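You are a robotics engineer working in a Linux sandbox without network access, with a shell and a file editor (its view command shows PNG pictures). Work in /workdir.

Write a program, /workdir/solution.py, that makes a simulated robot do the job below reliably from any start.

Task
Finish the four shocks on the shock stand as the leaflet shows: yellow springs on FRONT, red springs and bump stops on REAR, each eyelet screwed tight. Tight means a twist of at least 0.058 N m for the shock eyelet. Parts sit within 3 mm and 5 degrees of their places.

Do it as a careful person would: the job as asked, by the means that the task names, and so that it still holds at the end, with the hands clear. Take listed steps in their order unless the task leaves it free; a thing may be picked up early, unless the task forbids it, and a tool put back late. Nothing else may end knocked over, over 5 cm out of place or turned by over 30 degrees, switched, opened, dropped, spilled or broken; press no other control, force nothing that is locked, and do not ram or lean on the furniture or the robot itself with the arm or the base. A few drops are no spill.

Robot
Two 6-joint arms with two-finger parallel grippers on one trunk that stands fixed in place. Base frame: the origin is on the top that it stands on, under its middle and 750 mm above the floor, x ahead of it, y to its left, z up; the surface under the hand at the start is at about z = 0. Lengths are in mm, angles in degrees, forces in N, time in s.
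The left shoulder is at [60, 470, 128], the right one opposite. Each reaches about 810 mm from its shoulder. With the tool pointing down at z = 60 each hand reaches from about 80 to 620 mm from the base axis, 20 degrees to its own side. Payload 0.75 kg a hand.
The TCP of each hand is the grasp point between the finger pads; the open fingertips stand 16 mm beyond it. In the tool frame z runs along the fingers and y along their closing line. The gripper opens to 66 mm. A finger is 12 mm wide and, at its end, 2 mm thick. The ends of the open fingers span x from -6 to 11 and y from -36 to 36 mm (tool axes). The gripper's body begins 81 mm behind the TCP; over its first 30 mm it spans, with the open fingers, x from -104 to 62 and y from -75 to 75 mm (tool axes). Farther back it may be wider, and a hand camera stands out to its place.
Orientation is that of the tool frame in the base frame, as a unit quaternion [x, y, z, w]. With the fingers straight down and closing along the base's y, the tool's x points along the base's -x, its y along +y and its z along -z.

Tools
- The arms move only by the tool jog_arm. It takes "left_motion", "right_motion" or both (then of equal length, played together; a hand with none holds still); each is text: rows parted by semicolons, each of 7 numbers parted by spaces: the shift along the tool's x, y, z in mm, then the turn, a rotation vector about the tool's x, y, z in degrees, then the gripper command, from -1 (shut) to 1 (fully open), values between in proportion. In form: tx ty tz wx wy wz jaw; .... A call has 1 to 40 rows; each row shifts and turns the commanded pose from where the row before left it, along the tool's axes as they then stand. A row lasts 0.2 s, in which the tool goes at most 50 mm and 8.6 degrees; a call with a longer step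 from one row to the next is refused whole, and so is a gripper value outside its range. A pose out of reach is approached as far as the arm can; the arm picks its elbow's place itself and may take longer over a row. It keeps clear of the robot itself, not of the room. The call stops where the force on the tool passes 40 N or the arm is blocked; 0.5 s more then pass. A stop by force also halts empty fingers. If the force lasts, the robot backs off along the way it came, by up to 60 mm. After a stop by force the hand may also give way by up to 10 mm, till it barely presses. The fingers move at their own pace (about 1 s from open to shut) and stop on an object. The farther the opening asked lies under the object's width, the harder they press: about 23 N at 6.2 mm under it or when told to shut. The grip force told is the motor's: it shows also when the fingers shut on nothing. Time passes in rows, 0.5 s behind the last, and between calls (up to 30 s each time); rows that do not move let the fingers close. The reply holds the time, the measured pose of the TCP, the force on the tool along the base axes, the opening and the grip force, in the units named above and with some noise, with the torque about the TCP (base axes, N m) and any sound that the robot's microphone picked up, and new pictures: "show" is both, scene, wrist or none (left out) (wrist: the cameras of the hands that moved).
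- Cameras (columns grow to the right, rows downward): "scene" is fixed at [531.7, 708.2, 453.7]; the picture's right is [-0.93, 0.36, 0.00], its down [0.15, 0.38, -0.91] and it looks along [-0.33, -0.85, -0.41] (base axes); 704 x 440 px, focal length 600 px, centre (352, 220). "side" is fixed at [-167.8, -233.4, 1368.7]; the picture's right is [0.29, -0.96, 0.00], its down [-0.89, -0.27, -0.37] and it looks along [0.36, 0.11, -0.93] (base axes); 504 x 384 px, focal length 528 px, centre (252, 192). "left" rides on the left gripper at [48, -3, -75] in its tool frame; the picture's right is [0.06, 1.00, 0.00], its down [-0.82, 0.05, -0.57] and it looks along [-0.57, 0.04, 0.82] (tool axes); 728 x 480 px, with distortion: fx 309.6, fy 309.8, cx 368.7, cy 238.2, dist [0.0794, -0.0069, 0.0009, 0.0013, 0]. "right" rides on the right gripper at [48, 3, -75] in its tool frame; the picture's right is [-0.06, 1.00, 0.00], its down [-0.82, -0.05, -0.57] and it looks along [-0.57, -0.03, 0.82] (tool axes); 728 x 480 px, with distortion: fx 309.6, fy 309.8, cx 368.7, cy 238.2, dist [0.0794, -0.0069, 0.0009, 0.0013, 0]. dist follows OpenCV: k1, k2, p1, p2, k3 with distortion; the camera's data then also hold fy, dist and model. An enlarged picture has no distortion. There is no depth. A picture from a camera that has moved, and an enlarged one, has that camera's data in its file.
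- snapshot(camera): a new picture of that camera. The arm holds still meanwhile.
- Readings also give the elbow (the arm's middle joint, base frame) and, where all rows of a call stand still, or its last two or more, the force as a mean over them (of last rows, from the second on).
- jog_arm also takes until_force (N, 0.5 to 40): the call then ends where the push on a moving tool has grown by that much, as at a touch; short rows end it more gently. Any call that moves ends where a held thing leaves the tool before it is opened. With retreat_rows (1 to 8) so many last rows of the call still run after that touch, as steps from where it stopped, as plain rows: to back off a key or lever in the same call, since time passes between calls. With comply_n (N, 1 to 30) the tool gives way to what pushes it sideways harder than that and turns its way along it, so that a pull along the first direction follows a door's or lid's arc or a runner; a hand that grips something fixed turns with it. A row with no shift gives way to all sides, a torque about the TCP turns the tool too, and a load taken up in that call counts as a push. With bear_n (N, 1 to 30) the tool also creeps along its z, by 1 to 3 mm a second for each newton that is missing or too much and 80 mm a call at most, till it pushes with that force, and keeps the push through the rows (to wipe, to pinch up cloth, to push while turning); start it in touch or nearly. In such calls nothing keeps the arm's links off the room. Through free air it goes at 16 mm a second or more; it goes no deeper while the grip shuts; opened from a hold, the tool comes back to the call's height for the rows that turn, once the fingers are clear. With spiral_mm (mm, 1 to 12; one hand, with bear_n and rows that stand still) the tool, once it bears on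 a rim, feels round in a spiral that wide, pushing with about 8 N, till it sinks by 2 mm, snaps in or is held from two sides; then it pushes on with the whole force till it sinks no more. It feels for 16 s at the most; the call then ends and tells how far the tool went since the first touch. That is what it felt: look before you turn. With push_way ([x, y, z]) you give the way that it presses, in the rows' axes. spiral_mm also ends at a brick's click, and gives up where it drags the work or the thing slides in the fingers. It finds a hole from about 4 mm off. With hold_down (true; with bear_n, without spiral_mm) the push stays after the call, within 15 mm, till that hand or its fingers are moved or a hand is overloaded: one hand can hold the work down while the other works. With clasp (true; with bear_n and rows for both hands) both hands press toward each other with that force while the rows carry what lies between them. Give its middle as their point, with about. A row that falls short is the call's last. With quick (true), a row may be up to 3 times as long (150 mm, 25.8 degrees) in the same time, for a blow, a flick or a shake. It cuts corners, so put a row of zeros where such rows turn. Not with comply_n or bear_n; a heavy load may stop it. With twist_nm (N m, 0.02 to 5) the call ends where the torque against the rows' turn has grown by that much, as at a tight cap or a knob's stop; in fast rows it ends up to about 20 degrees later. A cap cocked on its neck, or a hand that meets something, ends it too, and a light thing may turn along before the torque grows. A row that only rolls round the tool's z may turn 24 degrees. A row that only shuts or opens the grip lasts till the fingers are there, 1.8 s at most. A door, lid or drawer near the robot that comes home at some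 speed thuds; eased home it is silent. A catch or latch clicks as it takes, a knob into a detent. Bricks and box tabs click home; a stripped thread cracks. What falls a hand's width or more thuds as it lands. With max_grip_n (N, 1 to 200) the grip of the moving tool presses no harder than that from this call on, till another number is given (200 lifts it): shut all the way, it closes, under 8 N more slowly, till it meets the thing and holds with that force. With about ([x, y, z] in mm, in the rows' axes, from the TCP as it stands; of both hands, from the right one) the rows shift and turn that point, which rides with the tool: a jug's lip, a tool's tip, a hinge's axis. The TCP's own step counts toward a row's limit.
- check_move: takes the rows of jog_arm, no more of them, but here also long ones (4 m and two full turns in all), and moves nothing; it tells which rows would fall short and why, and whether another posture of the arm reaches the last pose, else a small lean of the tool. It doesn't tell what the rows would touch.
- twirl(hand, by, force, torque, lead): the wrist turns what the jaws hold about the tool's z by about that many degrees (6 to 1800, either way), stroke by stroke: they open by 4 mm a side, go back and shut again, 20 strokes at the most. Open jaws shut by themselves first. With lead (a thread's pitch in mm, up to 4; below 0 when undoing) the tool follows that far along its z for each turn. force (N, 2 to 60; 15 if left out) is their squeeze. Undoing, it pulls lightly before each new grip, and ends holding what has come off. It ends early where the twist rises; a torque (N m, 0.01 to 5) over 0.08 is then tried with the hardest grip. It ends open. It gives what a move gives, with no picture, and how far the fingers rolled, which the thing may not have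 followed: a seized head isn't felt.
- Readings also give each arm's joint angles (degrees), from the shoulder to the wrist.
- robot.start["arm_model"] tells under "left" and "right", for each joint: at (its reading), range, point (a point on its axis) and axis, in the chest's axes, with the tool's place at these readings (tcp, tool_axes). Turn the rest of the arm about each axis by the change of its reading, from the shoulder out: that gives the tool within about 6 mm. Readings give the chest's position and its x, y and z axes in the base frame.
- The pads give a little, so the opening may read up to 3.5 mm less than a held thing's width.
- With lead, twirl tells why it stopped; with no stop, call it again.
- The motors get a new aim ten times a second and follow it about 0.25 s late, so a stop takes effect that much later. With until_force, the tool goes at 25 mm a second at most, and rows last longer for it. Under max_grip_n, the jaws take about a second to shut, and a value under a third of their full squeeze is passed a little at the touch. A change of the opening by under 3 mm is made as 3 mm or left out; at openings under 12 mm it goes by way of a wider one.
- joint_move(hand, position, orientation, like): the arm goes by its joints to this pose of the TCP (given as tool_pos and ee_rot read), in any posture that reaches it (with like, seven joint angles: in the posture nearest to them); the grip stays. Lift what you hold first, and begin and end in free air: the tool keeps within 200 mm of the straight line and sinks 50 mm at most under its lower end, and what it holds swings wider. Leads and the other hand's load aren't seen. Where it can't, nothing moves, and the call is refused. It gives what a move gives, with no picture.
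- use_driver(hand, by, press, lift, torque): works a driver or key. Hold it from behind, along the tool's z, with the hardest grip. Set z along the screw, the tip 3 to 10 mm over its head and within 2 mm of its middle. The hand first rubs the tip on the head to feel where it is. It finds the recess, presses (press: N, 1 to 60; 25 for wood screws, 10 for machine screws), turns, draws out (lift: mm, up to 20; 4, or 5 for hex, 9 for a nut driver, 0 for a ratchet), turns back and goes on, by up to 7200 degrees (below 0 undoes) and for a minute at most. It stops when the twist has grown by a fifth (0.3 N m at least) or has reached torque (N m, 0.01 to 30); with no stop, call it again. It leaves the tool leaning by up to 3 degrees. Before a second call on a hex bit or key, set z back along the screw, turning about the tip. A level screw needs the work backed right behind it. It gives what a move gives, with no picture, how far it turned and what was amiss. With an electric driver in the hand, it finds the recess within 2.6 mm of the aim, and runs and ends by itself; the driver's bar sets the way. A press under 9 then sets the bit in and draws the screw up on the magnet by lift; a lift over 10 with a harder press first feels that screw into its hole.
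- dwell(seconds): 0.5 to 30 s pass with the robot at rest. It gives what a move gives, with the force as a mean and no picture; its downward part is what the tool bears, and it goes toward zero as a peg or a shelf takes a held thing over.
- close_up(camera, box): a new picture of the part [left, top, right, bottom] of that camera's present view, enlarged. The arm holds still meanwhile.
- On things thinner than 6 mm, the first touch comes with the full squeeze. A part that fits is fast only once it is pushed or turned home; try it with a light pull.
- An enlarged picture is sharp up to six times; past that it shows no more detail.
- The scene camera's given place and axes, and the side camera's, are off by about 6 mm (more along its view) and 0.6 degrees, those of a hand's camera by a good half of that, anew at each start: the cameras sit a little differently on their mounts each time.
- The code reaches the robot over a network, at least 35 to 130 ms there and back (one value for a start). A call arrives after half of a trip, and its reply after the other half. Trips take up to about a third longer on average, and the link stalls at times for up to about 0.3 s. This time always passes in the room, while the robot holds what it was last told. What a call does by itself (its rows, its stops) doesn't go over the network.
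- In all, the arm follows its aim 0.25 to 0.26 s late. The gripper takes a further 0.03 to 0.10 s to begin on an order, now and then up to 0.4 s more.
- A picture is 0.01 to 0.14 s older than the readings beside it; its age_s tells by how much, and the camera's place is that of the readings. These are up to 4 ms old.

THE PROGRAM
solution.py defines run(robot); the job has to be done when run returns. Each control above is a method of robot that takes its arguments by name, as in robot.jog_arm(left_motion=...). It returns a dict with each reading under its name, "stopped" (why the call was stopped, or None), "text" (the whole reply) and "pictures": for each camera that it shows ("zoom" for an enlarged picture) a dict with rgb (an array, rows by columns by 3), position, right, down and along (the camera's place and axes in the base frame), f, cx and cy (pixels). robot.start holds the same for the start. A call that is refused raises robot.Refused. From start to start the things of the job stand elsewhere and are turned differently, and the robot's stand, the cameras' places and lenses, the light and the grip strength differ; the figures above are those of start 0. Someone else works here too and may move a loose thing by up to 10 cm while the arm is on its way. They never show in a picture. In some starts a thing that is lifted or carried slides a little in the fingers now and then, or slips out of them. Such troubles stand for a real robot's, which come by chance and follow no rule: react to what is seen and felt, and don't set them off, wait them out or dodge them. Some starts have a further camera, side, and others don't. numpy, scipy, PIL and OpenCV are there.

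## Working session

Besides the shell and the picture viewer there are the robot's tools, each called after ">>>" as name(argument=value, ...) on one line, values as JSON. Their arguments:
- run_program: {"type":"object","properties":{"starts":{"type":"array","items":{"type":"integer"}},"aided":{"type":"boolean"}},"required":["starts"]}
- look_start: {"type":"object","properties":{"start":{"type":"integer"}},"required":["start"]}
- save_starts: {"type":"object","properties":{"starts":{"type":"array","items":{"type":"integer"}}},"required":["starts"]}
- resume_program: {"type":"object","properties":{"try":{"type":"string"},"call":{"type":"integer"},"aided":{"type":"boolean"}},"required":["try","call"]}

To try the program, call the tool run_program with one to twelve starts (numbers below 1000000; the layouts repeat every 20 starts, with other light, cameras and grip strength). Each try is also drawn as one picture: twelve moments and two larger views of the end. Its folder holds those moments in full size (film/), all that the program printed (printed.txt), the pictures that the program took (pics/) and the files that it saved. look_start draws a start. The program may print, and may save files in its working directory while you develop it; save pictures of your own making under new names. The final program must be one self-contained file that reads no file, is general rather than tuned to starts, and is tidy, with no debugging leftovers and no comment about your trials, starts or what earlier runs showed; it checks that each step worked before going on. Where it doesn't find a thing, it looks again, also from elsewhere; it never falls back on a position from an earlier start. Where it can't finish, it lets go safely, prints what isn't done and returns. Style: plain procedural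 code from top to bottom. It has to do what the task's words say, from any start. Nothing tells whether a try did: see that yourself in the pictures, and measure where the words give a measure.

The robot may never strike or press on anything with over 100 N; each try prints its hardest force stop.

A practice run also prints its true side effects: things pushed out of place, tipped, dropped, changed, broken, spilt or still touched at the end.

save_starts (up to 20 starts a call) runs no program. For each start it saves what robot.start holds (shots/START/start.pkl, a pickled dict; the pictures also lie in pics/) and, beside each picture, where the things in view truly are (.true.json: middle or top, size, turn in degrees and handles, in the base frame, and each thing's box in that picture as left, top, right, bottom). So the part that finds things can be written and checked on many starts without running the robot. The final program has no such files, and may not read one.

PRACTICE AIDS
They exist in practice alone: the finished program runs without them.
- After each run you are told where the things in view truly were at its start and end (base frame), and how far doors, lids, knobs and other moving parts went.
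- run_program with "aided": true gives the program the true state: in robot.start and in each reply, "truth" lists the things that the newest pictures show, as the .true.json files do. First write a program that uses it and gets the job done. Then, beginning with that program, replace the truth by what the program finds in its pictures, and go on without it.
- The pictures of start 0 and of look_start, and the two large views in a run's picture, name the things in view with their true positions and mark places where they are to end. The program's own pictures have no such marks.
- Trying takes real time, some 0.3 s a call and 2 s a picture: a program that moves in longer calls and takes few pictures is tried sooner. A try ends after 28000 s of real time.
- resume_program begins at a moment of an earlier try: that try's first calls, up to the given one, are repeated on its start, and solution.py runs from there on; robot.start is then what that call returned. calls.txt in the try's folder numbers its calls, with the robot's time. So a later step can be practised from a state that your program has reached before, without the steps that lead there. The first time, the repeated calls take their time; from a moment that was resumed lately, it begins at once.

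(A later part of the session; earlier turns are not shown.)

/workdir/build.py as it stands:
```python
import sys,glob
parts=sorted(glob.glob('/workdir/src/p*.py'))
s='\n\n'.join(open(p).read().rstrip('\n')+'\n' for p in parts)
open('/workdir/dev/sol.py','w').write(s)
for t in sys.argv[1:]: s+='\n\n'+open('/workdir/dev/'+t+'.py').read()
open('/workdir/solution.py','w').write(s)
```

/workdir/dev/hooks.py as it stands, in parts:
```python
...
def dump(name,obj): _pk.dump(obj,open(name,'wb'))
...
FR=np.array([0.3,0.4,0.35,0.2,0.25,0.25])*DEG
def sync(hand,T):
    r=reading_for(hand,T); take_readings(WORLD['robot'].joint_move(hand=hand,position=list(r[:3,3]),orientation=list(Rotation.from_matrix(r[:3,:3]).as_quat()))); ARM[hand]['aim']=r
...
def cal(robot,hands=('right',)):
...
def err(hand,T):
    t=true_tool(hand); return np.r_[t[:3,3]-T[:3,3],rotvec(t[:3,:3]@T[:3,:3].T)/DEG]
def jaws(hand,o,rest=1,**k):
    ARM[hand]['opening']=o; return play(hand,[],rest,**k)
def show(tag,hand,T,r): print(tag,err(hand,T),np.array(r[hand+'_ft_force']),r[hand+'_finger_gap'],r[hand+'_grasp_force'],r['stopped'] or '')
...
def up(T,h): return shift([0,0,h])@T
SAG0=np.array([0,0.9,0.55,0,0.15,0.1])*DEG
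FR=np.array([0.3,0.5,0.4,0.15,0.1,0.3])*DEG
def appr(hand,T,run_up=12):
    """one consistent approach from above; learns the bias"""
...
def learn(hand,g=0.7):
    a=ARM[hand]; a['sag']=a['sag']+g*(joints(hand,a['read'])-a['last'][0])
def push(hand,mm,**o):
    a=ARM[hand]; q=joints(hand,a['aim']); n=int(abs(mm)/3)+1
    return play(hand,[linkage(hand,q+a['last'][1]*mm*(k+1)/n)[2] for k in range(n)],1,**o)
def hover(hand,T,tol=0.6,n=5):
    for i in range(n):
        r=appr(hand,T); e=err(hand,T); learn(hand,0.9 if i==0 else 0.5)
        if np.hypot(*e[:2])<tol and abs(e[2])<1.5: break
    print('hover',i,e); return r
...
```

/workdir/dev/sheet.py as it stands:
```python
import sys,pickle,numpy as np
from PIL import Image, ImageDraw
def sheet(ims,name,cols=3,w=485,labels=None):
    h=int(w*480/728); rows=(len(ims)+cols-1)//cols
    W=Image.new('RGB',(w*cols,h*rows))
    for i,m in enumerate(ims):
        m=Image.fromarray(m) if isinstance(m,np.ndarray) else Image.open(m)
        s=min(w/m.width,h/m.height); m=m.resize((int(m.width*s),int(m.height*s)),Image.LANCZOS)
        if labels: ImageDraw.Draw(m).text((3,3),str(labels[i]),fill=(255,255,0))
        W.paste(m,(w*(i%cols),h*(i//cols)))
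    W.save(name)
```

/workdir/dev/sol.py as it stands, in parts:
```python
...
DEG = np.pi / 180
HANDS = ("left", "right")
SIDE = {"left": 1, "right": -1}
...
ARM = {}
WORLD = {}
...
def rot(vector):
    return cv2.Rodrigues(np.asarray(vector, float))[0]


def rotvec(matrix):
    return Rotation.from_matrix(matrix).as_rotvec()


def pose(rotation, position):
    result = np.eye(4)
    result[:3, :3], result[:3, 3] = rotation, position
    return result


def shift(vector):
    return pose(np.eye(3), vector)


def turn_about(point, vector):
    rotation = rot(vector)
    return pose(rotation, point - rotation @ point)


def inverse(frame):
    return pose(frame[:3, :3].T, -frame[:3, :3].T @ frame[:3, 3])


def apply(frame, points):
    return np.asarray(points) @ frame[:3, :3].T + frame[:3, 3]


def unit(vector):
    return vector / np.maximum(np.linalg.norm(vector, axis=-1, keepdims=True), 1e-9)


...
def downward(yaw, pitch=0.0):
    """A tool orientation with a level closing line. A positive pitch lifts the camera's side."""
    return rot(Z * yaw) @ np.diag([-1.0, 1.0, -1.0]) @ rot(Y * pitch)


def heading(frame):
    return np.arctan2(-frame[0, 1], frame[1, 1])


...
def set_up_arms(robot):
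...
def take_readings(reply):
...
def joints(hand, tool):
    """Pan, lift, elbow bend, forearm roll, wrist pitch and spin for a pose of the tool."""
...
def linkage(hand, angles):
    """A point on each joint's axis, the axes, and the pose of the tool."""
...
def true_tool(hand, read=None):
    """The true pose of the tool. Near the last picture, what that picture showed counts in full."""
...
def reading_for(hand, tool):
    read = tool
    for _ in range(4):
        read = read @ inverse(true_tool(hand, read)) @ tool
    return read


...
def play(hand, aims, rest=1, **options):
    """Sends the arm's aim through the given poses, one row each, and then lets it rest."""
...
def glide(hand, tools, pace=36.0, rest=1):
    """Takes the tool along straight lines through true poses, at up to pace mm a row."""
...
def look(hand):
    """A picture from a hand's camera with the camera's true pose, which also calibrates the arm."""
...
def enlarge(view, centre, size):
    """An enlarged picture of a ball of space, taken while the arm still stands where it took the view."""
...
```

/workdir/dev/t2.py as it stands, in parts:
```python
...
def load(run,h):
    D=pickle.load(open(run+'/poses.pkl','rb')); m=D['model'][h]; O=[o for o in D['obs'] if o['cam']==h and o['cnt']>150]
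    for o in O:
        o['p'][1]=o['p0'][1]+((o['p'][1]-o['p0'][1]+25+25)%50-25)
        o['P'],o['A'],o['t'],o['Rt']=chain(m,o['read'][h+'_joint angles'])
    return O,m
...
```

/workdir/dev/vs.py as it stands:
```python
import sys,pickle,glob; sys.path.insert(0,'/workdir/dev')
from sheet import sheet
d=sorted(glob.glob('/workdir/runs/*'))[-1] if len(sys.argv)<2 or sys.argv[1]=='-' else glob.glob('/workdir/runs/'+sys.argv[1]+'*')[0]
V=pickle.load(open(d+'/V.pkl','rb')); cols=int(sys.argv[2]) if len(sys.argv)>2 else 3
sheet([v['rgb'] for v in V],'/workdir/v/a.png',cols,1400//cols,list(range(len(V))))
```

```bash
cd /workdir; head -52 runs/017_start0/printed.txt
```

```text
clock: 56.9
left_tool_pos: [219.6, 370.6, 256.3]
left_ee_rot: [0.257, 0.966, 0.0, -0.008]
left_ft_force: [0.6, -0.5, -0.8]
left_mean force: [0.01, -0.09, 0.02]
left_torque: [-0.01, 0.04, 0.05]
left_finger_gap: 65.9
left_grasp_force: 0.0
left_joint angles: [31.8, -31.5, 0.0, 113.6, 0.2, 98.8, 2.0]
left_elbow: [-30.0, 526.0, 415.0]
right_tool_pos: [349.6, -161.2, 174.3]
right_ee_rot: [0.651, 0.759, -0.016, 0.005]
right_ft_force: [-1.9, -0.9, -0.6]
right_mean force: [-1.2, -1.38, -0.17]
right_torque: [-0.03, 0.08, 0.03]
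right_finger_gap: 25.9
right_grasp_force: 0.1
right_joint angles: [47.1, 14.1, 0.0, 81.7, -0.6, 85.9, 128.4]
right_elbow: [148.9, -374.0, 404.1]
right joints allow a turn about the tool's z of: [40.0, -300.0]
chest position: [-0.0, 0.1, 127.9]
chest axes: [[1.0, 0.0, 0.0], [0.0, 1.0, 0.0], [0.0, 0.0, 1.0]]
shut [-0.64 -0.10 26.21] yaw 97.4 lag -0.01 0.01 5.9 22.7 right joints allow a turn about the tool's z of: [220.0, -120.0]
turn [ 0.28 -1.29 25.73] yaw -82.6 lag -0.01 0.06 5.9 22.6 right joints allow a turn about the tool's z of: [40.0, -300.0]
shut [  0.36   0.40  25.81] yaw 96.9 lag -0.12 0.03 5.9 23.3 right joints allow a turn about the tool's z of: [220.0, -120.0]
turn [ 0.38 -1.49 25.51] yaw -82.8 lag 0.12 0.07 5.9 23.6 right joints allow a turn about the tool's z of: [40.0, -300.0]
shut [-0.54 -0.70 26.01] yaw 96.5 lag 0.20 -0.01 5.9 23.2 right joints allow a turn about the tool's z of: [220.0, -120.0]
turn [ 0.08 -0.39 25.63] yaw -83.4 lag 0.28 0.04 5.9 22.9 right joints allow a turn about the tool's z of: [40.0, -300.0]
shut [  0.17   0.40  26.52] yaw 96.0 lag 0.10 0.01 5.9 23.1  right joints allow a turn about the tool's z of: [220.0, -120.0]
turn [ 0.38 -1.49 26.12] yaw -83.7 lag 0.35 0.07 5.9 23.0  right joints allow a turn about the tool's z of: [40.0, -300.0]
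shut [-0.94 -0.79 23.01] yaw 95.3 lag 0.02 0.04 9.5 23.6  right joints allow a turn about the tool's z of: [220.0, -120.0]
turn [-0.03 -0.38 22.43] yaw -84.5 lag 0.18 0.05 9.5 22.9  right joints allow a turn about the tool's z of: [40.0, -300.0]
shut [ 0.26 -1.30 24.50] yaw 95.0 lag 0.12 0.06 5.9 23.2  right joints allow a turn about the tool's z of: [220.0, -120.0]
turn [-0.23  0.41 24.03] yaw -84.8 lag 0.37 0.06 5.9 23.0  right joints allow a turn about the tool's z of: [40.0, -300.0]
shut [  0.16   0.81  24.32] yaw 94.3 lag 0.13 -0.01 5.9 22.9  right joints allow a turn about the tool's z of: [220.0, -120.0]
turn [ 0.50 -1.39 24.12] yaw -65.1 lag 0.67 0.14 5.9 23.0  right joints allow a turn about the tool's z of: [60.0, -280.0]
turn [-0.03 -0.59 23.83] yaw -85.0 lag 0.78 0.31 8.1 22.7  right joints allow a turn about the tool's z of: [40.0, -300.0]
shut [  0.27   0.00  26.52] yaw 93.5 lag 0.19 0.17 8.4 23.5  right joints allow a turn about the tool's z of: [220.0, -120.0]
turn [ 0.36 -1.70 26.59] yaw 74.1 lag 0.79 0.3 11.1 23.4  right joints allow a turn about the tool's z of: [200.0, -140.0]
turn [ 1.77 -3.60 27.29] yaw 53.4 lag 0.07 0.17 12.4 22.4  right joints allow a turn about the tool's z of: [180.0, -160.0]
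turn [ 1.57 -4.10 27.79] yaw 33.4 lag 0.03 0.15 10.5 23.5  right joints allow a turn about the tool's z of: [160.0, -180.0]
turn [-3.13  1.21 28.35] yaw -85.5 lag 1.16 0.04 0.0 17.3  right joints allow a turn about the tool's z of: [40.0, -300.0]
more [-3.62  1.11 28.55] yaw -88.7 lag 1.00 0.02 0.0 17.1  right joints allow a turn about the tool's z of: [40.0, -310.0]
more [-3.62  1.11 28.55] yaw -91.6 lag 1.08 0.07 0.0 16.8  right joints allow a turn about the tool's z of: [30.0, -310.0]
more [-3.62  1.21 28.65] yaw -94.5 lag 1.17 0.06 0.0 16.9  right joints allow a turn about the tool's z of: [30.0, -310.0]
more [-3.61  1.21 28.65] yaw -97.7 lag 1.00 0.01 0.0 17.2  right joints allow a turn about the tool's z of: [30.0, -320.0]
more [-3.71  1.31 28.64] yaw -100.6 lag 1.08 0.06 0.0 17.7  right joints allow a turn about the tool's z of: [20.0, -320.0]
more [-3.90  1.41 28.64] yaw -103.4 lag 1.23 0.05 0.0 17.4  right joints allow a turn about the tool's z of: [20.0, -320.0]
more [-3.99  1.61 28.64] yaw -106.6 lag 1.12 0.1 0.0 17.0  right joints allow a turn about the tool's z of: [20.0, -320.0]
more [-4.19  1.71 28.54] yaw -109.7 lag 0.93 0.04 0.0 16.8  right joints allow a turn about the tool's z of: [10.0, -330.0]
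more [-4.28  1.81 28.54] yaw -112.6 lag 1.04 0.09 0.0 17.1  right joints allow a turn about the tool's z of: [10.0, -330.0]
more [-4.28  2.01 28.64] yaw -115.5 lag 1.15 0.07 0.0 17.0  right joints allow a turn about the tool's z of: [10.0, -330.0]
```

```bash
cd /workdir; python3 - <<'E'
import pickle,sys,glob; sys.path.insert(0,'dev')
from sheet import sheet
V=pickle.load(open('runs/017_start0/V.pkl','rb')); f=sorted(glob.glob('runs/017_start0/film/*')); print(f)
sheet([V[0]['rgb'],f[-1]],'v/a.png',2,700)
E
ls runs/017_start0 runs/017_start0/pics; grep -i -c crack runs/017_start0/printed.txt
```

```text
['runs/017_start0/film/00_55s.png', 'runs/017_start0/film/01_69s.png', 'runs/017_start0/film/02_81s.png', 'runs/017_start0/film/03_94s.png', 'runs/017_start0/film/04_107s.png', 'runs/017_start0/film/05_120s.png', 'runs/017_start0/film/06_136s.png', 'runs/017_start0/film/07_151s.png', 'runs/017_start0/film/08_170s.png', 'runs/017_start0/film/09_191s.png', 'runs/017_start0/film/10_213s.png', 'runs/017_start0/film/11_233s.png']
runs/017_start0:
V.pkl
calls.txt
film
film.png
pics
printed.txt
solution.py

runs/017_start0/pics:
050_zoom.json
050_zoom.png
178_right.json
178_right.png
179_zoom.json
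179_zoom.png
0
```

View /workdir/v/a.png

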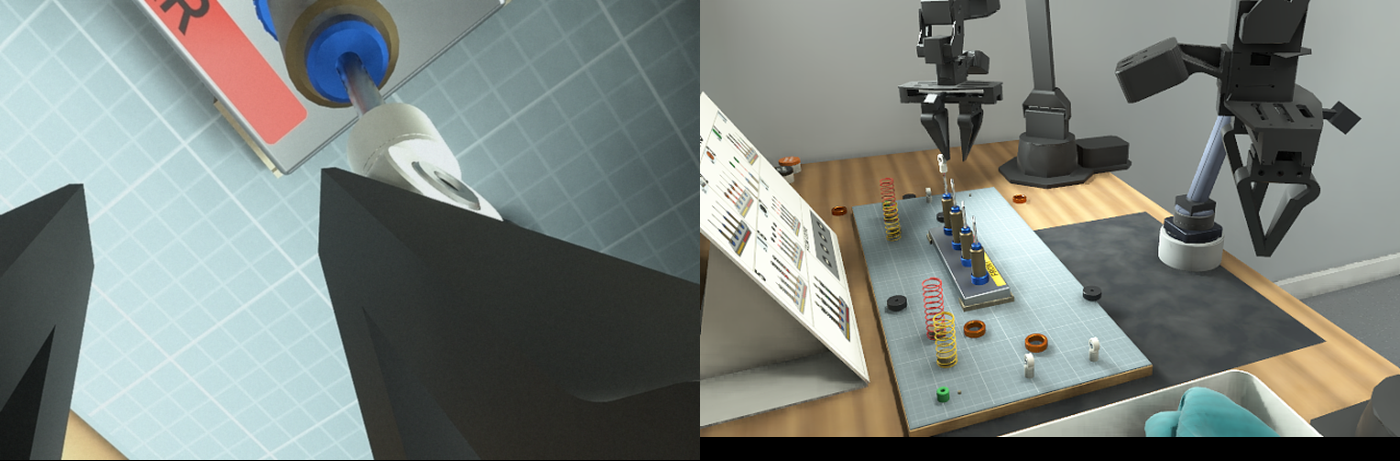

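```bash
cd /workdir
cat >> dev/hooks.py <<'E'
def spin(hand,deg,per=20,**o):
    a=ARM[hand]; n=int(np.ceil(abs(deg)/per)); j=2*a['opening']/66-1
    r=take_readings(WORLD['robot'].jog_arm(**{hand+'_motion':';'.join(['0 0 0 0 0 %f %f'%(deg/n,j)]*n+['0 0 0 0 0 0 %f'%j]*2)},**o))
    a['aim']=a['aim']@pose(rot(Z*deg*DEG),[0,0,0]); return r
def brief(r): return ' | '.join(l for l in r['text'].split('\n') if not l.startswith(('left','chest','right','clock')))
E
cat > dev/e3.py <<'E'
def run(robot):
    off=cal(robot); hand='right'; a=ARM[hand]; V=[]; a['sag']=SAG0.copy()
    for px,sy,yaw0,tilt in ((270,-159,90,0),(350,-103,135,3)):
        P=np.array([px,-351,16.])+off; G=pose(downward(90*DEG),P+[0,0,16+16])
        a['opening']=26; glide(hand,[up(true_tool(hand),60),up(G,190),up(G,35)]); v=look(hand)
        hover(hand,up(G,16),n=3); r=appr(hand,G); r=jaws(hand,0,max_grip_n=12); show('shut',hand,G,r)
        inhand=apply(inverse(true_tool(hand)),P); inhand[1]=0
        r=glide(hand,[up(G,25),up(G,170)])
        S=np.array([350,sy,147.])+off; T=pose(downward(yaw0*DEG),S)@shift(-inhand)
        glide(hand,[up(T,40),up(T,18)]); v=look(hand); V.append(enlarge(v,S+[0,0,20],50))
        for d in (3.0,2.4,1.8,1.2,0):
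            hover(hand,shift([0,d,0])@up(T,4),n=2); r=push(hand,5); e=err(hand,T); r=push(hand,7); print('try',e[:3],err(hand,T)[:3],r['right_finger_gap'],brief(r))
            if err(hand,T)[2]<-2.5: break
            push(hand,-16)
        def rep(tag,r):
            t=true_tool(hand); print(tag,t[:3,3]-S,'yaw %.1f'%(heading(t)/DEG),r['right_torque'][2],r['right_finger_gap'],r['right_grasp_force'],brief(r))
        lean=rot(unit(np.array([-1,0.8,0]))*-tilt*DEG)
        for k in range(8):
            if k:
                jaws(hand,26); spin(hand,-180)
                G=turn_about(S+[0,0,17],rotvec(lean))@pose(downward(yaw0*DEG),S+[0,0,29-0.4*k]); appr(hand,G); learn(hand); appr(hand,G); learn(hand,0.4); jaws(hand,0)
            r=spin(hand,180 if k<7 else 150,twist_nm=0.1); rep('turn',r)
            if r['stopped']: break
        for i in range(25):
            spin(hand,3); r=robot.dwell(seconds=1); rep('more',r)
            if r['right_finger_gap']>7.6: break
        jaws(hand,26); v=look(hand); V.append(enlarge(v,S+[0,0,10],50))
    glide(hand,[up(true_tool(hand),60)])
    dump('V.pkl',V)
E
python3 build.py hooks e3
```

```text
(no output)
```

>>> run_program(starts=[0])

```text
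start 0: the program ran to its end; ended at 318 s after 163 calls; force stops 0; side effects: none; picture: runs/018_start0/film.png
truly, at the start (base frame, mm): preload collar middle [323.0, 152.0, 21.0], turned -65.0 degrees; short spring middle [430.0, 143.0, 47.0], turned -90.0 degrees; spring cup middle [465.0, 4.0, 22.0], turned -97.0 degrees; preload collar middle [512.0, -398.0, 5.0], turned 167.0 degrees; short spring middle [437.0, -215.0, 47.0], turned -131.0 degrees; spring cup middle [379.0, -405.0, 6.0], turned 147.0 degrees; preload collar middle [384.0, 96.0, 21.0], turned -44.0 degrees; long spring middle [430.0, 85.0, 54.0], turned -90.0 degrees; spring cup middle [213.0, 78.0, 22.0], turned -136.0 degrees; bump stop middle [448.0, 203.0, 22.0], turned -176.0 degrees; preload collar middle [176.0, -328.0, 5.0], turned -117.0 degrees; long spring middle [430.0, -293.0, 54.0], turned -90.0 degrees; spring cup middle [343.0, -254.0, 22.0], turned 84.0 degrees; bump stop middle [430.0, -351.0, 22.0], turned -90.0 degrees; shock eyelet middle [270.0, 201.0, 30.0], turned -90.0 degrees; shock eyelet middle [270.0, -351.0, 30.0], turned -90.0 degrees
truly, at the end (base frame, mm): preload collar middle [323.0, 152.0, 21.0], turned -65.0 degrees; short spring middle [430.0, 143.0, 47.0], turned -90.0 degrees; spring cup middle [465.0, 4.0, 22.0], turned -97.0 degrees; preload collar middle [512.0, -398.0, 5.0], turned 167.0 degrees; short spring middle [437.0, -215.0, 47.0], turned -131.0 degrees; spring cup middle [379.0, -405.0, 6.0], turned 147.0 degrees; preload collar middle [384.0, 96.0, 21.0], turned -44.0 degrees; long spring middle [430.0, 85.0, 54.0], turned -90.0 degrees; spring cup middle [213.0, 78.0, 22.0], turned -136.0 degrees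; bump stop middle [448.0, 203.0, 22.0], turned -176.0 degrees; preload collar middle [176.0, -328.0, 5.0], turned -117.0 degrees; long spring middle [430.0, -293.0, 54.0], turned -90.0 degrees; spring cup middle [343.0, -254.0, 22.0], turned 83.0 degrees; bump stop middle [430.0, -351.0, 22.0], turned -90.0 degrees; shock eyelet middle [270.0, 201.0, 30.0], turned -90.0 degrees; shock eyelet middle [350.0, -158.0, 154.0], turned -62.0 degrees
hover 1 [-0.22  0.24 -0.23  0.09 -0.19  0.17]
shut [-0.41 -0.39 -0.30 -0.08 -0.03 -0.02] [ 3.00 -0.10 -0.10] 6.2 15.2 
hover 1 [ 1.58  0.16  3.25  0.06 -0.27 -0.04]
try [ 1.07  3.06  1.25] [ 0.87  2.77 -0.16] 6.2 
hover 1 [-0.53  1.77 -0.96 -0.18  0.13 -0.12]
try [-0.64  4.17 -0.37] [-0.24  4.57 -0.66] 6.2 
hover 1 [ 0.78 -0.34 -0.96 -0.10  0.05  0.04]
try [-0.03  0.87 -0.07] [ 0.16  0.17 -4.90] 6.2 
turn [ 0.17 -0.56 26.40] yaw -89.5 0.06 6.2 15.0 
turn [ 0.07 -1.07 28.03] yaw -90.0 0.05 6.2 19.1 
turn [ 0.27 -0.57 25.62] yaw -89.7 0.06 6.2 15.6 
turn [ 0.07 -0.37 26.84] yaw -89.5 0.05 6.2 19.1 
turn [-0.23 -1.97 25.81] yaw -90.0 0.07 6.2 12.9 
turn [-0.13  0.23 24.64] yaw -89.7 0.01 6.2 14.3 
turn [ 0.06 -1.47 26.41] yaw -90.2 0.07 6.2 15.9 
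turn [-0.24  0.04 21.72] yaw -59.7 0.09 9.7 13.1 
more [-0.24  0.04 21.72] yaw -62.6 0.06 9.7 12.8 
hover 2 [-0.22  1.38 -0.61  0.02 -0.04 -0.29]
shut [ 0.08 -0.04 -1.39  0.00 -0.21  0.01] [ 0.00 -1.20  1.90] 6.2 15.0 
hover 0 [ 0.34 -0.44 -1.38 -0.11  0.19  0.03]
try [-0.07  2.27 -0.49] [-0.08  0.27 -4.31] 6.2 
turn [ 1.12 -1.06 25.80] yaw -45.1 0.07 6.2 15.1 
turn [-0.19 -1.67 25.91] yaw -45.2 0.09 6.5 10.4 
turn [ 0.31 -1.78 28.11] yaw -44.5 0.04 6.2 16.9 
turn [-0.09 -0.97 27.81] yaw -44.9 0.05 6.2 17.6 
turn [ 0.32 -2.08 26.61] yaw -44.8 0.07 6.2 13.6 
turn [-1.49 -0.47 26.22] yaw -44.9 0.02 6.2 17.3 
turn [-0.09 -1.47 24.80] yaw -44.9 0.08 6.5 13.1 
turn [-0.09 -1.07 24.41] yaw -14.7 0.07 6.2 13.1 
more [ 0.01 -1.07 24.41] yaw -17.7 0.06 6.2 13.4 
more [-0.09 -1.07 24.31] yaw -20.5 0.08 6.2 13.6 
more [-0.09 -1.07 24.31] yaw -24.0 0.07 6.2 13.7 
more [-0.19 -0.97 24.21] yaw -26.6 0.06 6.2 13.0 
more [-0.19 -0.97 24.21] yaw -29.9 0.11 6.2 12.7 
more [-0.19 -0.97 24.20] yaw -32.7 0.1 6.2 13.0 
more [-0.29 -0.87 24.20] yaw -35.9 0.09 6.2 12.9 
more [-0.29 -0.87 24.10] yaw -38.7 0.08 6.2 13.1 
more [-0.19 -0.87 24.10] yaw -41.7 0.15 6.2 13.3 
more [-0.19 -0.97 24.10] yaw -44.6 0.11 6.2 13.2 
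more [-0.19 -0.97 24.00] yaw -47.6 0.12 6.5 13.9 
more [-0.29 -0.87 24.00] yaw -50.6 0.21 6.8 14.9 
more [-0.49 -0.77 24.00] yaw -53.6 0.18 7.3 15.4 
more [-0.69 -0.37 23.60] yaw -56.6 0.19 7.8 16.5
```

```bash
cd /workdir; head -n -18 runs/018_start0/printed.txt | cut -c1-150
```

```text
hover 1 [-0.22  0.24 -0.23  0.09 -0.19  0.17]
shut [-0.41 -0.39 -0.30 -0.08 -0.03 -0.02] [ 3.00 -0.10 -0.10] 6.2 15.2 
hover 1 [ 1.58  0.16  3.25  0.06 -0.27 -0.04]
try [ 1.07  3.06  1.25] [ 0.87  2.77 -0.16] 6.2 
hover 1 [-0.53  1.77 -0.96 -0.18  0.13 -0.12]
try [-0.64  4.17 -0.37] [-0.24  4.57 -0.66] 6.2 
hover 1 [ 0.78 -0.34 -0.96 -0.10  0.05  0.04]
try [-0.03  0.87 -0.07] [ 0.16  0.17 -4.90] 6.2 
turn [ 0.17 -0.56 26.40] yaw -89.5 0.06 6.2 15.0 
turn [ 0.07 -1.07 28.03] yaw -90.0 0.05 6.2 19.1 
turn [ 0.27 -0.57 25.62] yaw -89.7 0.06 6.2 15.6 
turn [ 0.07 -0.37 26.84] yaw -89.5 0.05 6.2 19.1 
turn [-0.23 -1.97 25.81] yaw -90.0 0.07 6.2 12.9 
turn [-0.13  0.23 24.64] yaw -89.7 0.01 6.2 14.3 
turn [ 0.06 -1.47 26.41] yaw -90.2 0.07 6.2 15.9 
turn [-0.24  0.04 21.72] yaw -59.7 0.09 9.7 13.1 
more [-0.24  0.04 21.72] yaw -62.6 0.06 9.7 12.8 
hover 2 [-0.22  1.38 -0.61  0.02 -0.04 -0.29]
shut [ 0.08 -0.04 -1.39  0.00 -0.21  0.01] [ 0.00 -1.20  1.90] 6.2 15.0 
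hover 0 [ 0.34 -0.44 -1.38 -0.11  0.19  0.03]
try [-0.07  2.27 -0.49] [-0.08  0.27 -4.31] 6.2 
turn [ 1.12 -1.06 25.80] yaw -45.1 0.07 6.2 15.1 
turn [-0.19 -1.67 25.91] yaw -45.2 0.09 6.5 10.4 
turn [ 0.31 -1.78 28.11] yaw -44.5 0.04 6.2 16.9 
turn [-0.09 -0.97 27.81] yaw -44.9 0.05 6.2 17.6 
```

```bash
cd /workdir
cat > dev/e3.py <<'E'
def run(robot):
    off=cal(robot); hand='right'; a=ARM[hand]; V=[]; a['sag']=SAG0.copy()
    # name, bottom centre, grip height of finger tip centre, pitch, pick yaw, shock y, entry z, seat z, offsets
    jobs=(('collar',[512,-398,0],2.0,0,0,-159,96,44,(3.6,2.8,2.0,0)),('collar',[176,-328,0],3.5,20,150,-103,96,44,(2.4,0)),
          ('spring',[430,-293,16],25,0,0,-159,96,53,(3.5,2,0)),('cup',[343,-254,16],3,0,0,-159,147,123,(3.2,2.4,1.7,0)),('cup',[379,-405,0],4,20,0,-103,147,105,(2.0,0)))
    for name,P,g,pitch,yaw,sy,entry,seat,offs in jobs:
        P=np.array(P,float)+off; G=pose(downward(yaw*DEG,pitch*DEG),P+[0,0,g])@shift([-2.5,0,-16])
        if name=='collar' and pitch: G=pose(downward(90*DEG,pitch*DEG),P+[0,0,g])@shift([-2.5,0,-16])
        a['opening']=42; t=true_tool(hand); glide(hand,[up(t,230-t[2,3]),up(G,230-G[2,3]),up(G,35+(name=='spring')*45)]); v=look(hand); V.append(enlarge(v,P+[0,0,g],60))
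        hover(hand,up(G,16),n=3); r=appr(hand,G); show('at',hand,G,r); r=jaws(hand,0,max_grip_n=12); show('shut',hand,G,r)
        inhand=apply(inverse(true_tool(hand)),P); inhand[1]=0
        S=np.array([350,sy,entry])+off; T=pose(downward(20*DEG,pitch*DEG),S)@shift(-inhand)
        r=glide(hand,[up(G,25),up(G,185),up(T,175-entry),up(T,160-entry)]); v=look(hand); V.append(enlarge(v,S+[0,0,165-entry],60))
        glide(hand,[up(T,16)])
        for d in offs:
            hover(hand,shift([0,d,0])@up(T,4),n=2,tol=0.4); r=push(hand,5); e=err(hand,T); r=push(hand,8); print(name,'try',e[:3],err(hand,T)[:3],r['right_finger_gap'],brief(r))
            if err(hand,T)[2]<-4: break
            push(hand,-16)
        for z in np.linspace(-10,seat+10-entry,4)[1:]:
            q=joints(hand,reading_for(hand,up(T,z)))-a['sag']+FR*np.sign(a['last'][1]); q0=joints(hand,a['aim'])
            r=play(hand,[linkage(hand,q0+(q-q0)*k/3)[2] for k in (1,2,3)]); show('slide %.0f'%z,hand,T,r)
        v=look(hand); V.append(enlarge(v,S+[0,0,z],60))
        r=jaws(hand,40); print(brief(r))
    glide(hand,[up(true_tool(hand),60)]); v=look(hand); V.append(v)
    dump('V.pkl',V)
E
python3 build.py hooks e3
```

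```text
(no output)
```

>>> run_program(starts=[0])

```text
start 0: the program ran to its end; ended at 219 s after 134 calls; force stops 4, the hardest at 47 N; side effects: none; picture: runs/019_start0/film.png
truly, at the start (base frame, mm): preload collar middle [323.0, 152.0, 21.0], turned -65.0 degrees; short spring middle [430.0, 143.0, 47.0], turned -90.0 degrees; spring cup middle [465.0, 4.0, 22.0], turned -97.0 degrees; preload collar middle [512.0, -398.0, 5.0], turned 167.0 degrees; short spring middle [437.0, -215.0, 47.0], turned -131.0 degrees; spring cup middle [379.0, -405.0, 6.0], turned 147.0 degrees; preload collar middle [384.0, 96.0, 21.0], turned -44.0 degrees; long spring middle [430.0, 85.0, 54.0], turned -90.0 degrees; spring cup middle [213.0, 78.0, 22.0], turned -136.0 degrees; bump stop middle [448.0, 203.0, 22.0], turned -176.0 degrees; preload collar middle [176.0, -328.0, 5.0], turned -117.0 degrees; long spring middle [430.0, -293.0, 54.0], turned -90.0 degrees; spring cup middle [343.0, -254.0, 22.0], turned 84.0 degrees; bump stop middle [430.0, -351.0, 22.0], turned -90.0 degrees; shock eyelet middle [270.0, 201.0, 30.0], turned -90.0 degrees; shock eyelet middle [270.0, -351.0, 30.0], turned -90.0 degrees
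truly, at the end (base frame, mm): preload collar middle [323.0, 153.0, 21.0], turned -64.0 degrees; short spring middle [430.0, 144.0, 47.0], turned -90.0 degrees; spring cup middle [466.0, 6.0, 22.0], turned -97.0 degrees; preload collar middle [352.0, -158.0, 51.0], turned -172.0 degrees; short spring middle [421.0, -174.0, 28.0], turned -156.0 degrees; spring cup middle [386.0, -402.0, 6.0], turned 145.0 degrees; preload collar middle [385.0, 97.0, 21.0], turned -44.0 degrees; long spring middle [431.0, 87.0, 54.0], turned -90.0 degrees; spring cup middle [214.0, 78.0, 22.0], turned -136.0 degrees; bump stop middle [448.0, 205.0, 22.0], turned -176.0 degrees; preload collar middle [352.0, -102.0, 51.0], turned -179.0 degrees; long spring middle [433.0, -292.0, 54.0], turned -87.0 degrees; spring cup middle [365.0, -256.0, 22.0], turned 92.0 degrees; bump stop middle [433.0, -349.0, 22.0], turned -90.0 degrees; shock eyelet middle [270.0, 201.0, 30.0], turned -90.0 degrees; shock eyelet middle [273.0, -350.0, 30.0], turned -90.0 degrees
  1.54 -3.59] 26.5 
hover 1 [-0.61  1.03 -0.87  0.05 -0.17 -0.09]
collar try [-0.71  0.83  2.13] [-0.11  1.44 -1.78] 26.2 
slide -21 [  0.80  -0.14 -16.79   0.41  -0.46   0.30] [ 0.50  1.00  2.90] 26.2 11.2 
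slide -31 [  0.70  -0.03 -24.59   0.53  -0.66   0.16] [ 0.40 -0.50  3.50] 26.2 11.4 
slide -42 [  0.60   0.09 -36.60   0.40  -0.46   0.28] [-1.20 -2.20  1.10] 26.2 11.0 

hover 2 [-58.24  -5.49  19.74  -2.87   0.29   5.48]
at [-40.99 -11.87  10.58  -2.42  -0.52   2.13] [ 1.90  0.70  1.80] 40.2 0.0 
shut [-41.70 -11.37  10.58  -2.42  -0.41   2.13] [ 0.80  0.60  0.90] 0.0 0.1 
hover 1 [ 3.77  6.96  5.78  1.92  1.34  1.94]
spring try [ 0.45  9.57  7.18] [-2.95  7.18  1.88] 0.0 
hover 1 [-4.70 -0.32  2.52  0.65  0.66  1.49]
spring try [-6.11  0.38  3.32] [-11.12  -1.71  -1.58] 0.0 
hover 1 [-2.82 -1.12 -2.30  0.05  0.09  0.77]
spring try [-4.62 -1.52 -2.19] [-9.94 -3.91 -8.61] 0.0 
slide -18 [-12.85  -5.30 -12.59   0.15   0.81   1.00] [ 3.80  3.40 -0.70] 0.0 0.1 
slide -25 [-18.26  -7.00 -18.87   0.56   1.11   1.21] [ 3.40  4.20  0.30] 0.0 0.1 
slide -33 [-22.37  -7.89 -22.07   0.61   1.47   1.32] [ 3.70  3.40  0.40] 0.0 0.1 

hover 2 [-18.84 -12.74 -15.25   0.22   0.15   0.79]
at [-14.26 -11.43  -3.06  -0.35   0.03   1.14] [-6.30 -7.10 22.20] 41.0 0.0 
shut [-14.13 -13.65  -3.24   0.10   0.03   0.68] [-6.80 -8.80 24.80] 27.3 10.7 
hover 1 [45.74 17.58 -4.74 -0.60 -1.44 -3.46]
cup try [43.12 19.98 -5.65] [ 39.20  17.28 -11.97] 0.0 
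slide -11 [13.17  5.95 -3.22  0.45 -0.79 -1.74] [ 6.40  5.40  0.60] 0.0 18.5 
slide -13 [12.36  5.56 -3.22  0.45 -0.79 -1.74] [ 5.60  5.70  0.60] 0.0 17.8 
slide -14 [12.16  4.76 -3.52  0.47 -0.90 -1.74] [ 5.70  5.70  2.00] 0.0 17.9 

hover 2 [-18.57 -35.04 -16.33  -5.92  -2.14  -2.62]
at [-17.08 -35.84  -0.38  -4.99  -0.18  -0.56] [ 2.50 -1.20  4.50] 42.7 0.0 stopped in row 3 (right hand): the force on the tool passed its limit at 42 N (the readings are from after the stop); the commanded pose is now the measured one
shut [-16.77 -34.75  -0.37  -4.89  -0.31  -0.69] [ 0.80 -0.80 -0.40] 0.0 0.0 
hover 1 [ -8.75 114.19 -31.38  13.64  -4.07   1.80]
cup try [ -8.65 116.60 -29.48] [ -8.85 116.91 -37.51] 0.8 stops so far: 4, the hardest at 47 N
slide -17 [ -4.47  70.16 -42.06   7.46  -2.11   1.65] [  8.60  17.00   0.20] 0.0 0.1 
slide -25 [ -4.97  70.46 -42.25   7.72  -2.30   1.62] [  5.30  12.20   1.50] 0.0 0.0 
slide -32 [ -4.36  71.86 -44.23   8.11  -2.47   1.65] [  8.90  14.10   6.70] 0.0 0.1 
stops so far: 4, the hardest at 47 N
```

```bash
cd /workdir; head -n -18 runs/019_start0/printed.txt | grep -v ^hover| cut -c1-150; python3 dev/vs.py - 4
```

```text
at [ 0.11  0.11  0.82 -0.03 -0.02 -0.22] [ 0.10  0.60  0.60] 42.1 0.0 
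shut [-0.28  0.51  0.22  0.09  0.10 -0.34] [ 1.70 -0.20  4.90] 25.7 10.5 
collar try [ 1.89  2.63  2.26] [ 1.68  2.14 -3.44] 25.7 
collar try [ 0.38  2.74 -1.04] [ 1.88  2.34 -4.34] 25.7 
slide -21 [  1.58  -0.17 -15.53   0.17  -0.62  -0.46] [ 0.30 -0.40  8.10] 25.7 10.8 
slide -31 [  1.78  -0.36 -27.92   0.15  -0.52  -0.36] [ 1.60 -0.70  6.80] 21.9 11.0 
slide -42 [  1.78  -0.25 -39.52   0.01  -0.43  -0.15] [ 2.00 -0.60  5.90] 18.9 10.7 

at [ 0.66  0.48  0.93  0.01 -0.12  0.35] [ 1.50 -0.50  1.60] 42.9 0.1 
shut [ 0.86 -0.42  0.32 -0.32 -0.16  0.11] [ 2.00  1.70  2.60] 26.2 11.0 
collar try [ 0.50  2.33 -0.18] [ 0.90  1.54 -3.59] 26.5 
collar try [-0.71  0.83  2.13] [-0.11  1.44 -1.78] 26.2 
slide -21 [  0.80  -0.14 -16.79   0.41  -0.46   0.30] [ 0.50  1.00  2.90] 26.2 11.2 
slide -31 [  0.70  -0.03 -24.59   0.53  -0.66   0.16] [ 0.40 -0.50  3.50] 26.2 11.4 
slide -42 [  0.60   0.09 -36.60   0.40  -0.46   0.28] [-1.20 -2.20  1.10] 26.2 11.0 

at [-40.99 -11.87  10.58  -2.42  -0.52   2.13] [ 1.90  0.70  1.80] 40.2 0.0 
shut [-41.70 -11.37  10.58  -2.42  -0.41   2.13] [ 0.80  0.60  0.90] 0.0 0.1 
spring try [ 0.45  9.57  7.18] [-2.95  7.18  1.88] 0.0 
spring try [-6.11  0.38  3.32] [-11.12  -1.71  -1.58] 0.0 
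spring try [-4.62 -1.52 -2.19] [-9.94 -3.91 -8.61] 0.0 
slide -18 [-12.85  -5.30 -12.59   0.15   0.81   1.00] [ 3.80  3.40 -0.70] 0.0 0.1 
slide -25 [-18.26  -7.00 -18.87   0.56   1.11   1.21] [ 3.40  4.20  0.30] 0.0 0.1 
slide -33 [-22.37  -7.89 -22.07   0.61   1.47   1.32] [ 3.70  3.40  0.40] 0.0 0.1 
```

View /workdir/v/a.png

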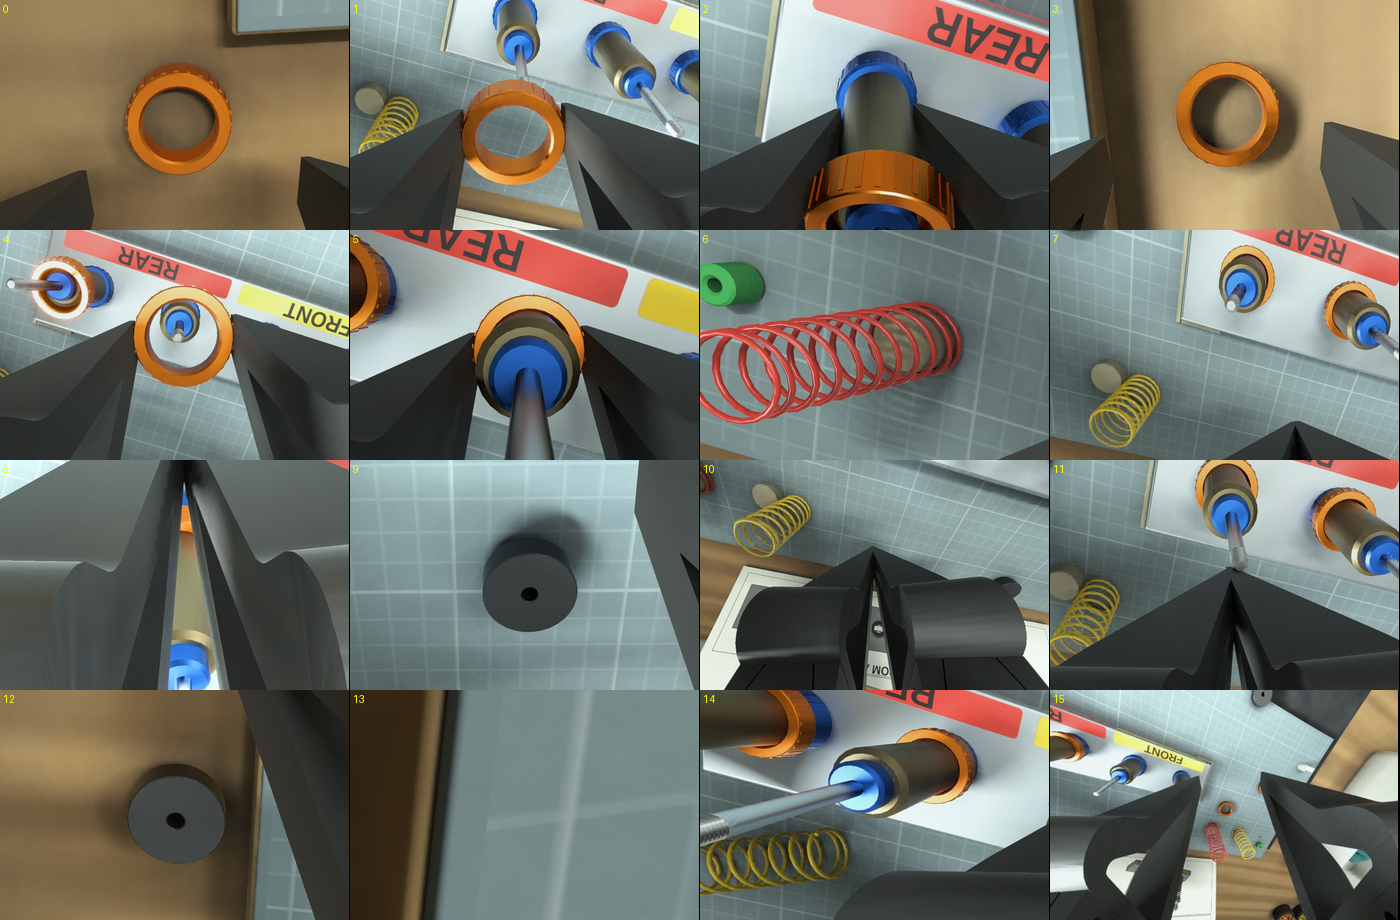

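```bash
cd /workdir
df -h /workdir | tail -1; python3 - <<'E'
import pickle
s=pickle.load(open('shots/0/start.pkl','rb')); m=s['arm_model']['right']; print(m['range'], m['at'])
E
cat > dev/e3.py <<'E'
def rows_to(hand,T):
    step=inverse(ARM[hand]['aim'])@T; return ' '.join('%.3f'%v for v in [*step[:3,3],*rotvec(step[:3,:3])/DEG,1])
def run(robot):
    set_up_arms(robot); hand='right'; a=ARM[hand]
    for h in HANDS: sync(h,pose(downward(-SIDE[h]*30*DEG),[220,SIDE[h]*370,260]))
    sync(hand,pose(downward(0),[300,-100,220]))
    for yaw in (0,90,170):
      for z in (220,60):
        out=[]
        for x in (200,170,140,110,80,50):
            r=robot.check_move(right_motion=rows_to(hand,pose(downward(yaw*DEG),[x,-20,z]))); out.append(brief(r)[:30])
        print(yaw,z,out)
    print(brief(r), [k for k in r])
    r=play(hand,[pose(downward(0),[420,-20,220])]); print(brief(r),r['stopped'],[k for k in r if not k.startswith('left')])
    sync(hand,pose(downward(0),[330,-100,220]))
    r=play(hand,[pose(downward(0,35*DEG),[330,-100,220])]); print(brief(r),r['stopped'],r['right_joint angles'])
E
python3 build.py hooks e3
```

```text
/dev/vda        252G  2.2G   80G   3% /
[[-175.0, 175.0], [-104.0, 70.0], [0.0, 0.0], [2.0, 178.0], [-175.0, 175.0], [-105.0, 126.0], [-175.0, 175.0]] [50.71, 10.32, 0.0, 75.01, 0.03, 95.84, 50.44]
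```

>>> run_program(starts=[0])

```text
start 0: the program ran to its end; ended at 11 s after 42 calls; force stops 0; side effects: none; picture: runs/020_start0/film.png
truly, at the start (base frame, mm): preload collar middle [323.0, 152.0, 21.0], turned -65.0 degrees; short spring middle [430.0, 143.0, 47.0], turned -90.0 degrees; spring cup middle [465.0, 4.0, 22.0], turned -97.0 degrees; preload collar middle [512.0, -398.0, 5.0], turned 167.0 degrees; short spring middle [437.0, -215.0, 47.0], turned -131.0 degrees; spring cup middle [379.0, -405.0, 6.0], turned 147.0 degrees; preload collar middle [384.0, 96.0, 21.0], turned -44.0 degrees; long spring middle [430.0, 85.0, 54.0], turned -90.0 degrees; spring cup middle [213.0, 78.0, 22.0], turned -136.0 degrees; bump stop middle [448.0, 203.0, 22.0], turned -176.0 degrees; preload collar middle [176.0, -328.0, 5.0], turned -117.0 degrees; long spring middle [430.0, -293.0, 54.0], turned -90.0 degrees; spring cup middle [343.0, -254.0, 22.0], turned 84.0 degrees; bump stop middle [430.0, -351.0, 22.0], turned -90.0 degrees; shock eyelet middle [270.0, 201.0, 30.0], turned -90.0 degrees; shock eyelet middle [270.0, -351.0, 30.0], turned -90.0 degrees
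truly, at the end (base frame, mm): preload collar middle [323.0, 152.0, 21.0], turned -65.0 degrees; short spring middle [430.0, 143.0, 47.0], turned -90.0 degrees; spring cup middle [465.0, 4.0, 22.0], turned -97.0 degrees; preload collar middle [512.0, -398.0, 5.0], turned 167.0 degrees; short spring middle [437.0, -215.0, 47.0], turned -131.0 degrees; spring cup middle [379.0, -405.0, 6.0], turned 147.0 degrees; preload collar middle [384.0, 96.0, 21.0], turned -44.0 degrees; long spring middle [430.0, 85.0, 54.0], turned -90.0 degrees; spring cup middle [213.0, 78.0, 22.0], turned -136.0 degrees; bump stop middle [448.0, 203.0, 22.0], turned -176.0 degrees; preload collar middle [176.0, -328.0, 5.0], turned -117.0 degrees; long spring middle [430.0, -293.0, 54.0], turned -90.0 degrees; spring cup middle [343.0, -254.0, 22.0], turned 84.0 degrees; bump stop middle [430.0, -351.0, 22.0], turned -90.0 degrees; shock eyelet middle [270.0, 201.0, 30.0], turned -90.0 degrees; shock eyelet middle [270.0, -351.0, 30.0], turned -90.0 degrees
0 220 ['every row is in reach', 'every row is in reach', '', '', '', '']
0 60 ['every row is in reach', 'every row is in reach', '', '', '', '']
90 220 ['every row is in reach', 'every row is in reach', '', '', '', '']
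90 60 ['every row is in reach', 'every row is in reach', '', '', '', '']
170 220 ['every row is in reach', 'every row is in reach', '', '', '', '']
170 60 ['every row is in reach', 'every row is in reach', '', '', '', '']
 ['stopped', 'text', 'right hand would fall short', 'pictures']
 None ['stopped', 'text', 'clock', 'right_tool_pos', 'right_ee_rot', 'right_ft_force', 'right_torque', 'right_finger_gap', 'right_grasp_force', 'right_joint angles', 'right_elbow', 'right hand out of reach, approached as far as the arm can', "right joints allow a turn about the tool's z of", 'chest position', 'chest axes', 'pictures']
 None [44.2, 41.2, 0.0, 37.2, 28.9, 125.7, 56.0]
```

```bash
cd /workdir; cat > dev/e3.py <<'E'
def rows_to(hand,T):
    step=inverse(ARM[hand]['aim'])@T; return ' '.join('%.3f'%v for v in [*step[:3,3],*rotvec(step[:3,:3])/DEG,1])
def run(robot):
    set_up_arms(robot); hand='right'; a=ARM[hand]
    for h in HANDS: sync(h,pose(downward(-SIDE[h]*30*DEG),[220,SIDE[h]*370,260]))
    def edge(R,p0,p1):
        sync(hand,pose(R,p0)); lo,hi=0,1; why=''
        for i in range(7):
            m=(lo+hi)/2; T=pose(R,np.array(p0)*(1-m)+np.array(p1)*m); r=robot.check_move(right_motion=rows_to(hand,T))
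            if 'right hand would fall short' in r: hi=m; why=r['right hand would fall short']
            else: lo=m
        P,_,_=linkage(hand,joints(hand,T)); print(T[:3,3],'wrist',P[4],'q',joints(hand,T)/DEG,str(why)[:110])
    for yaw,pitch,y,z in ((0,0,-20,220),(90,0,-20,220),(0,0,-100,220),(0,0,-20,60),(0,-40,-20,200),(0,-40,-100,200),(0,25,-100,200),(0,0,-300,60),(0,0,-440,60)):
        edge(downward(yaw*DEG,pitch*DEG),[330,y,z],[60,y,z])
E
python3 build.py hooks e3; python3 - <<'E'
import json,numpy as np
R=[]
for s in range(20):
    import glob
    f=glob.glob(f'/workdir/shots/{s}/pics/*scene.true.json')+glob.glob(f'/workdir/shots/{s}/*scene.true.json')
    d=json.load(open(f[0]))
    if s==0: print(str(d)[:600])
E
```

```text
{'time_s': 0.0, 'things': [{'name': 'preload collar', 'centre': [323.0, 152.0, 21.0], 'size': [27.0, 27.0, 9.0], 'yaw': -65.0, 'tilt': 0, 'foot_top_z': [16.0, 25.0], 'box': [327, 336, 350, 355]}, {'name': 'short spring', 'centre': [430.0, 143.0, 47.0], 'size': [24.0, 24.0, 62.0], 'yaw': -90.0, 'tilt': 0, 'foot_top_z': [16.0, 78.0], 'box': [234, 314, 259, 371]}, {'name': 'spring cup', 'centre': [465.0, 4.0, 22.0], 'size': [26.0, 25.0, 12.0], 'yaw': -97.0, 'tilt': 0, 'foot_top_z': [16.0, 29.0], 'box': [188, 297, 209, 314]}, {'name': 'preload collar', 'centre': [512.0, -398.0, 5.0], 'size': [27.0
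```

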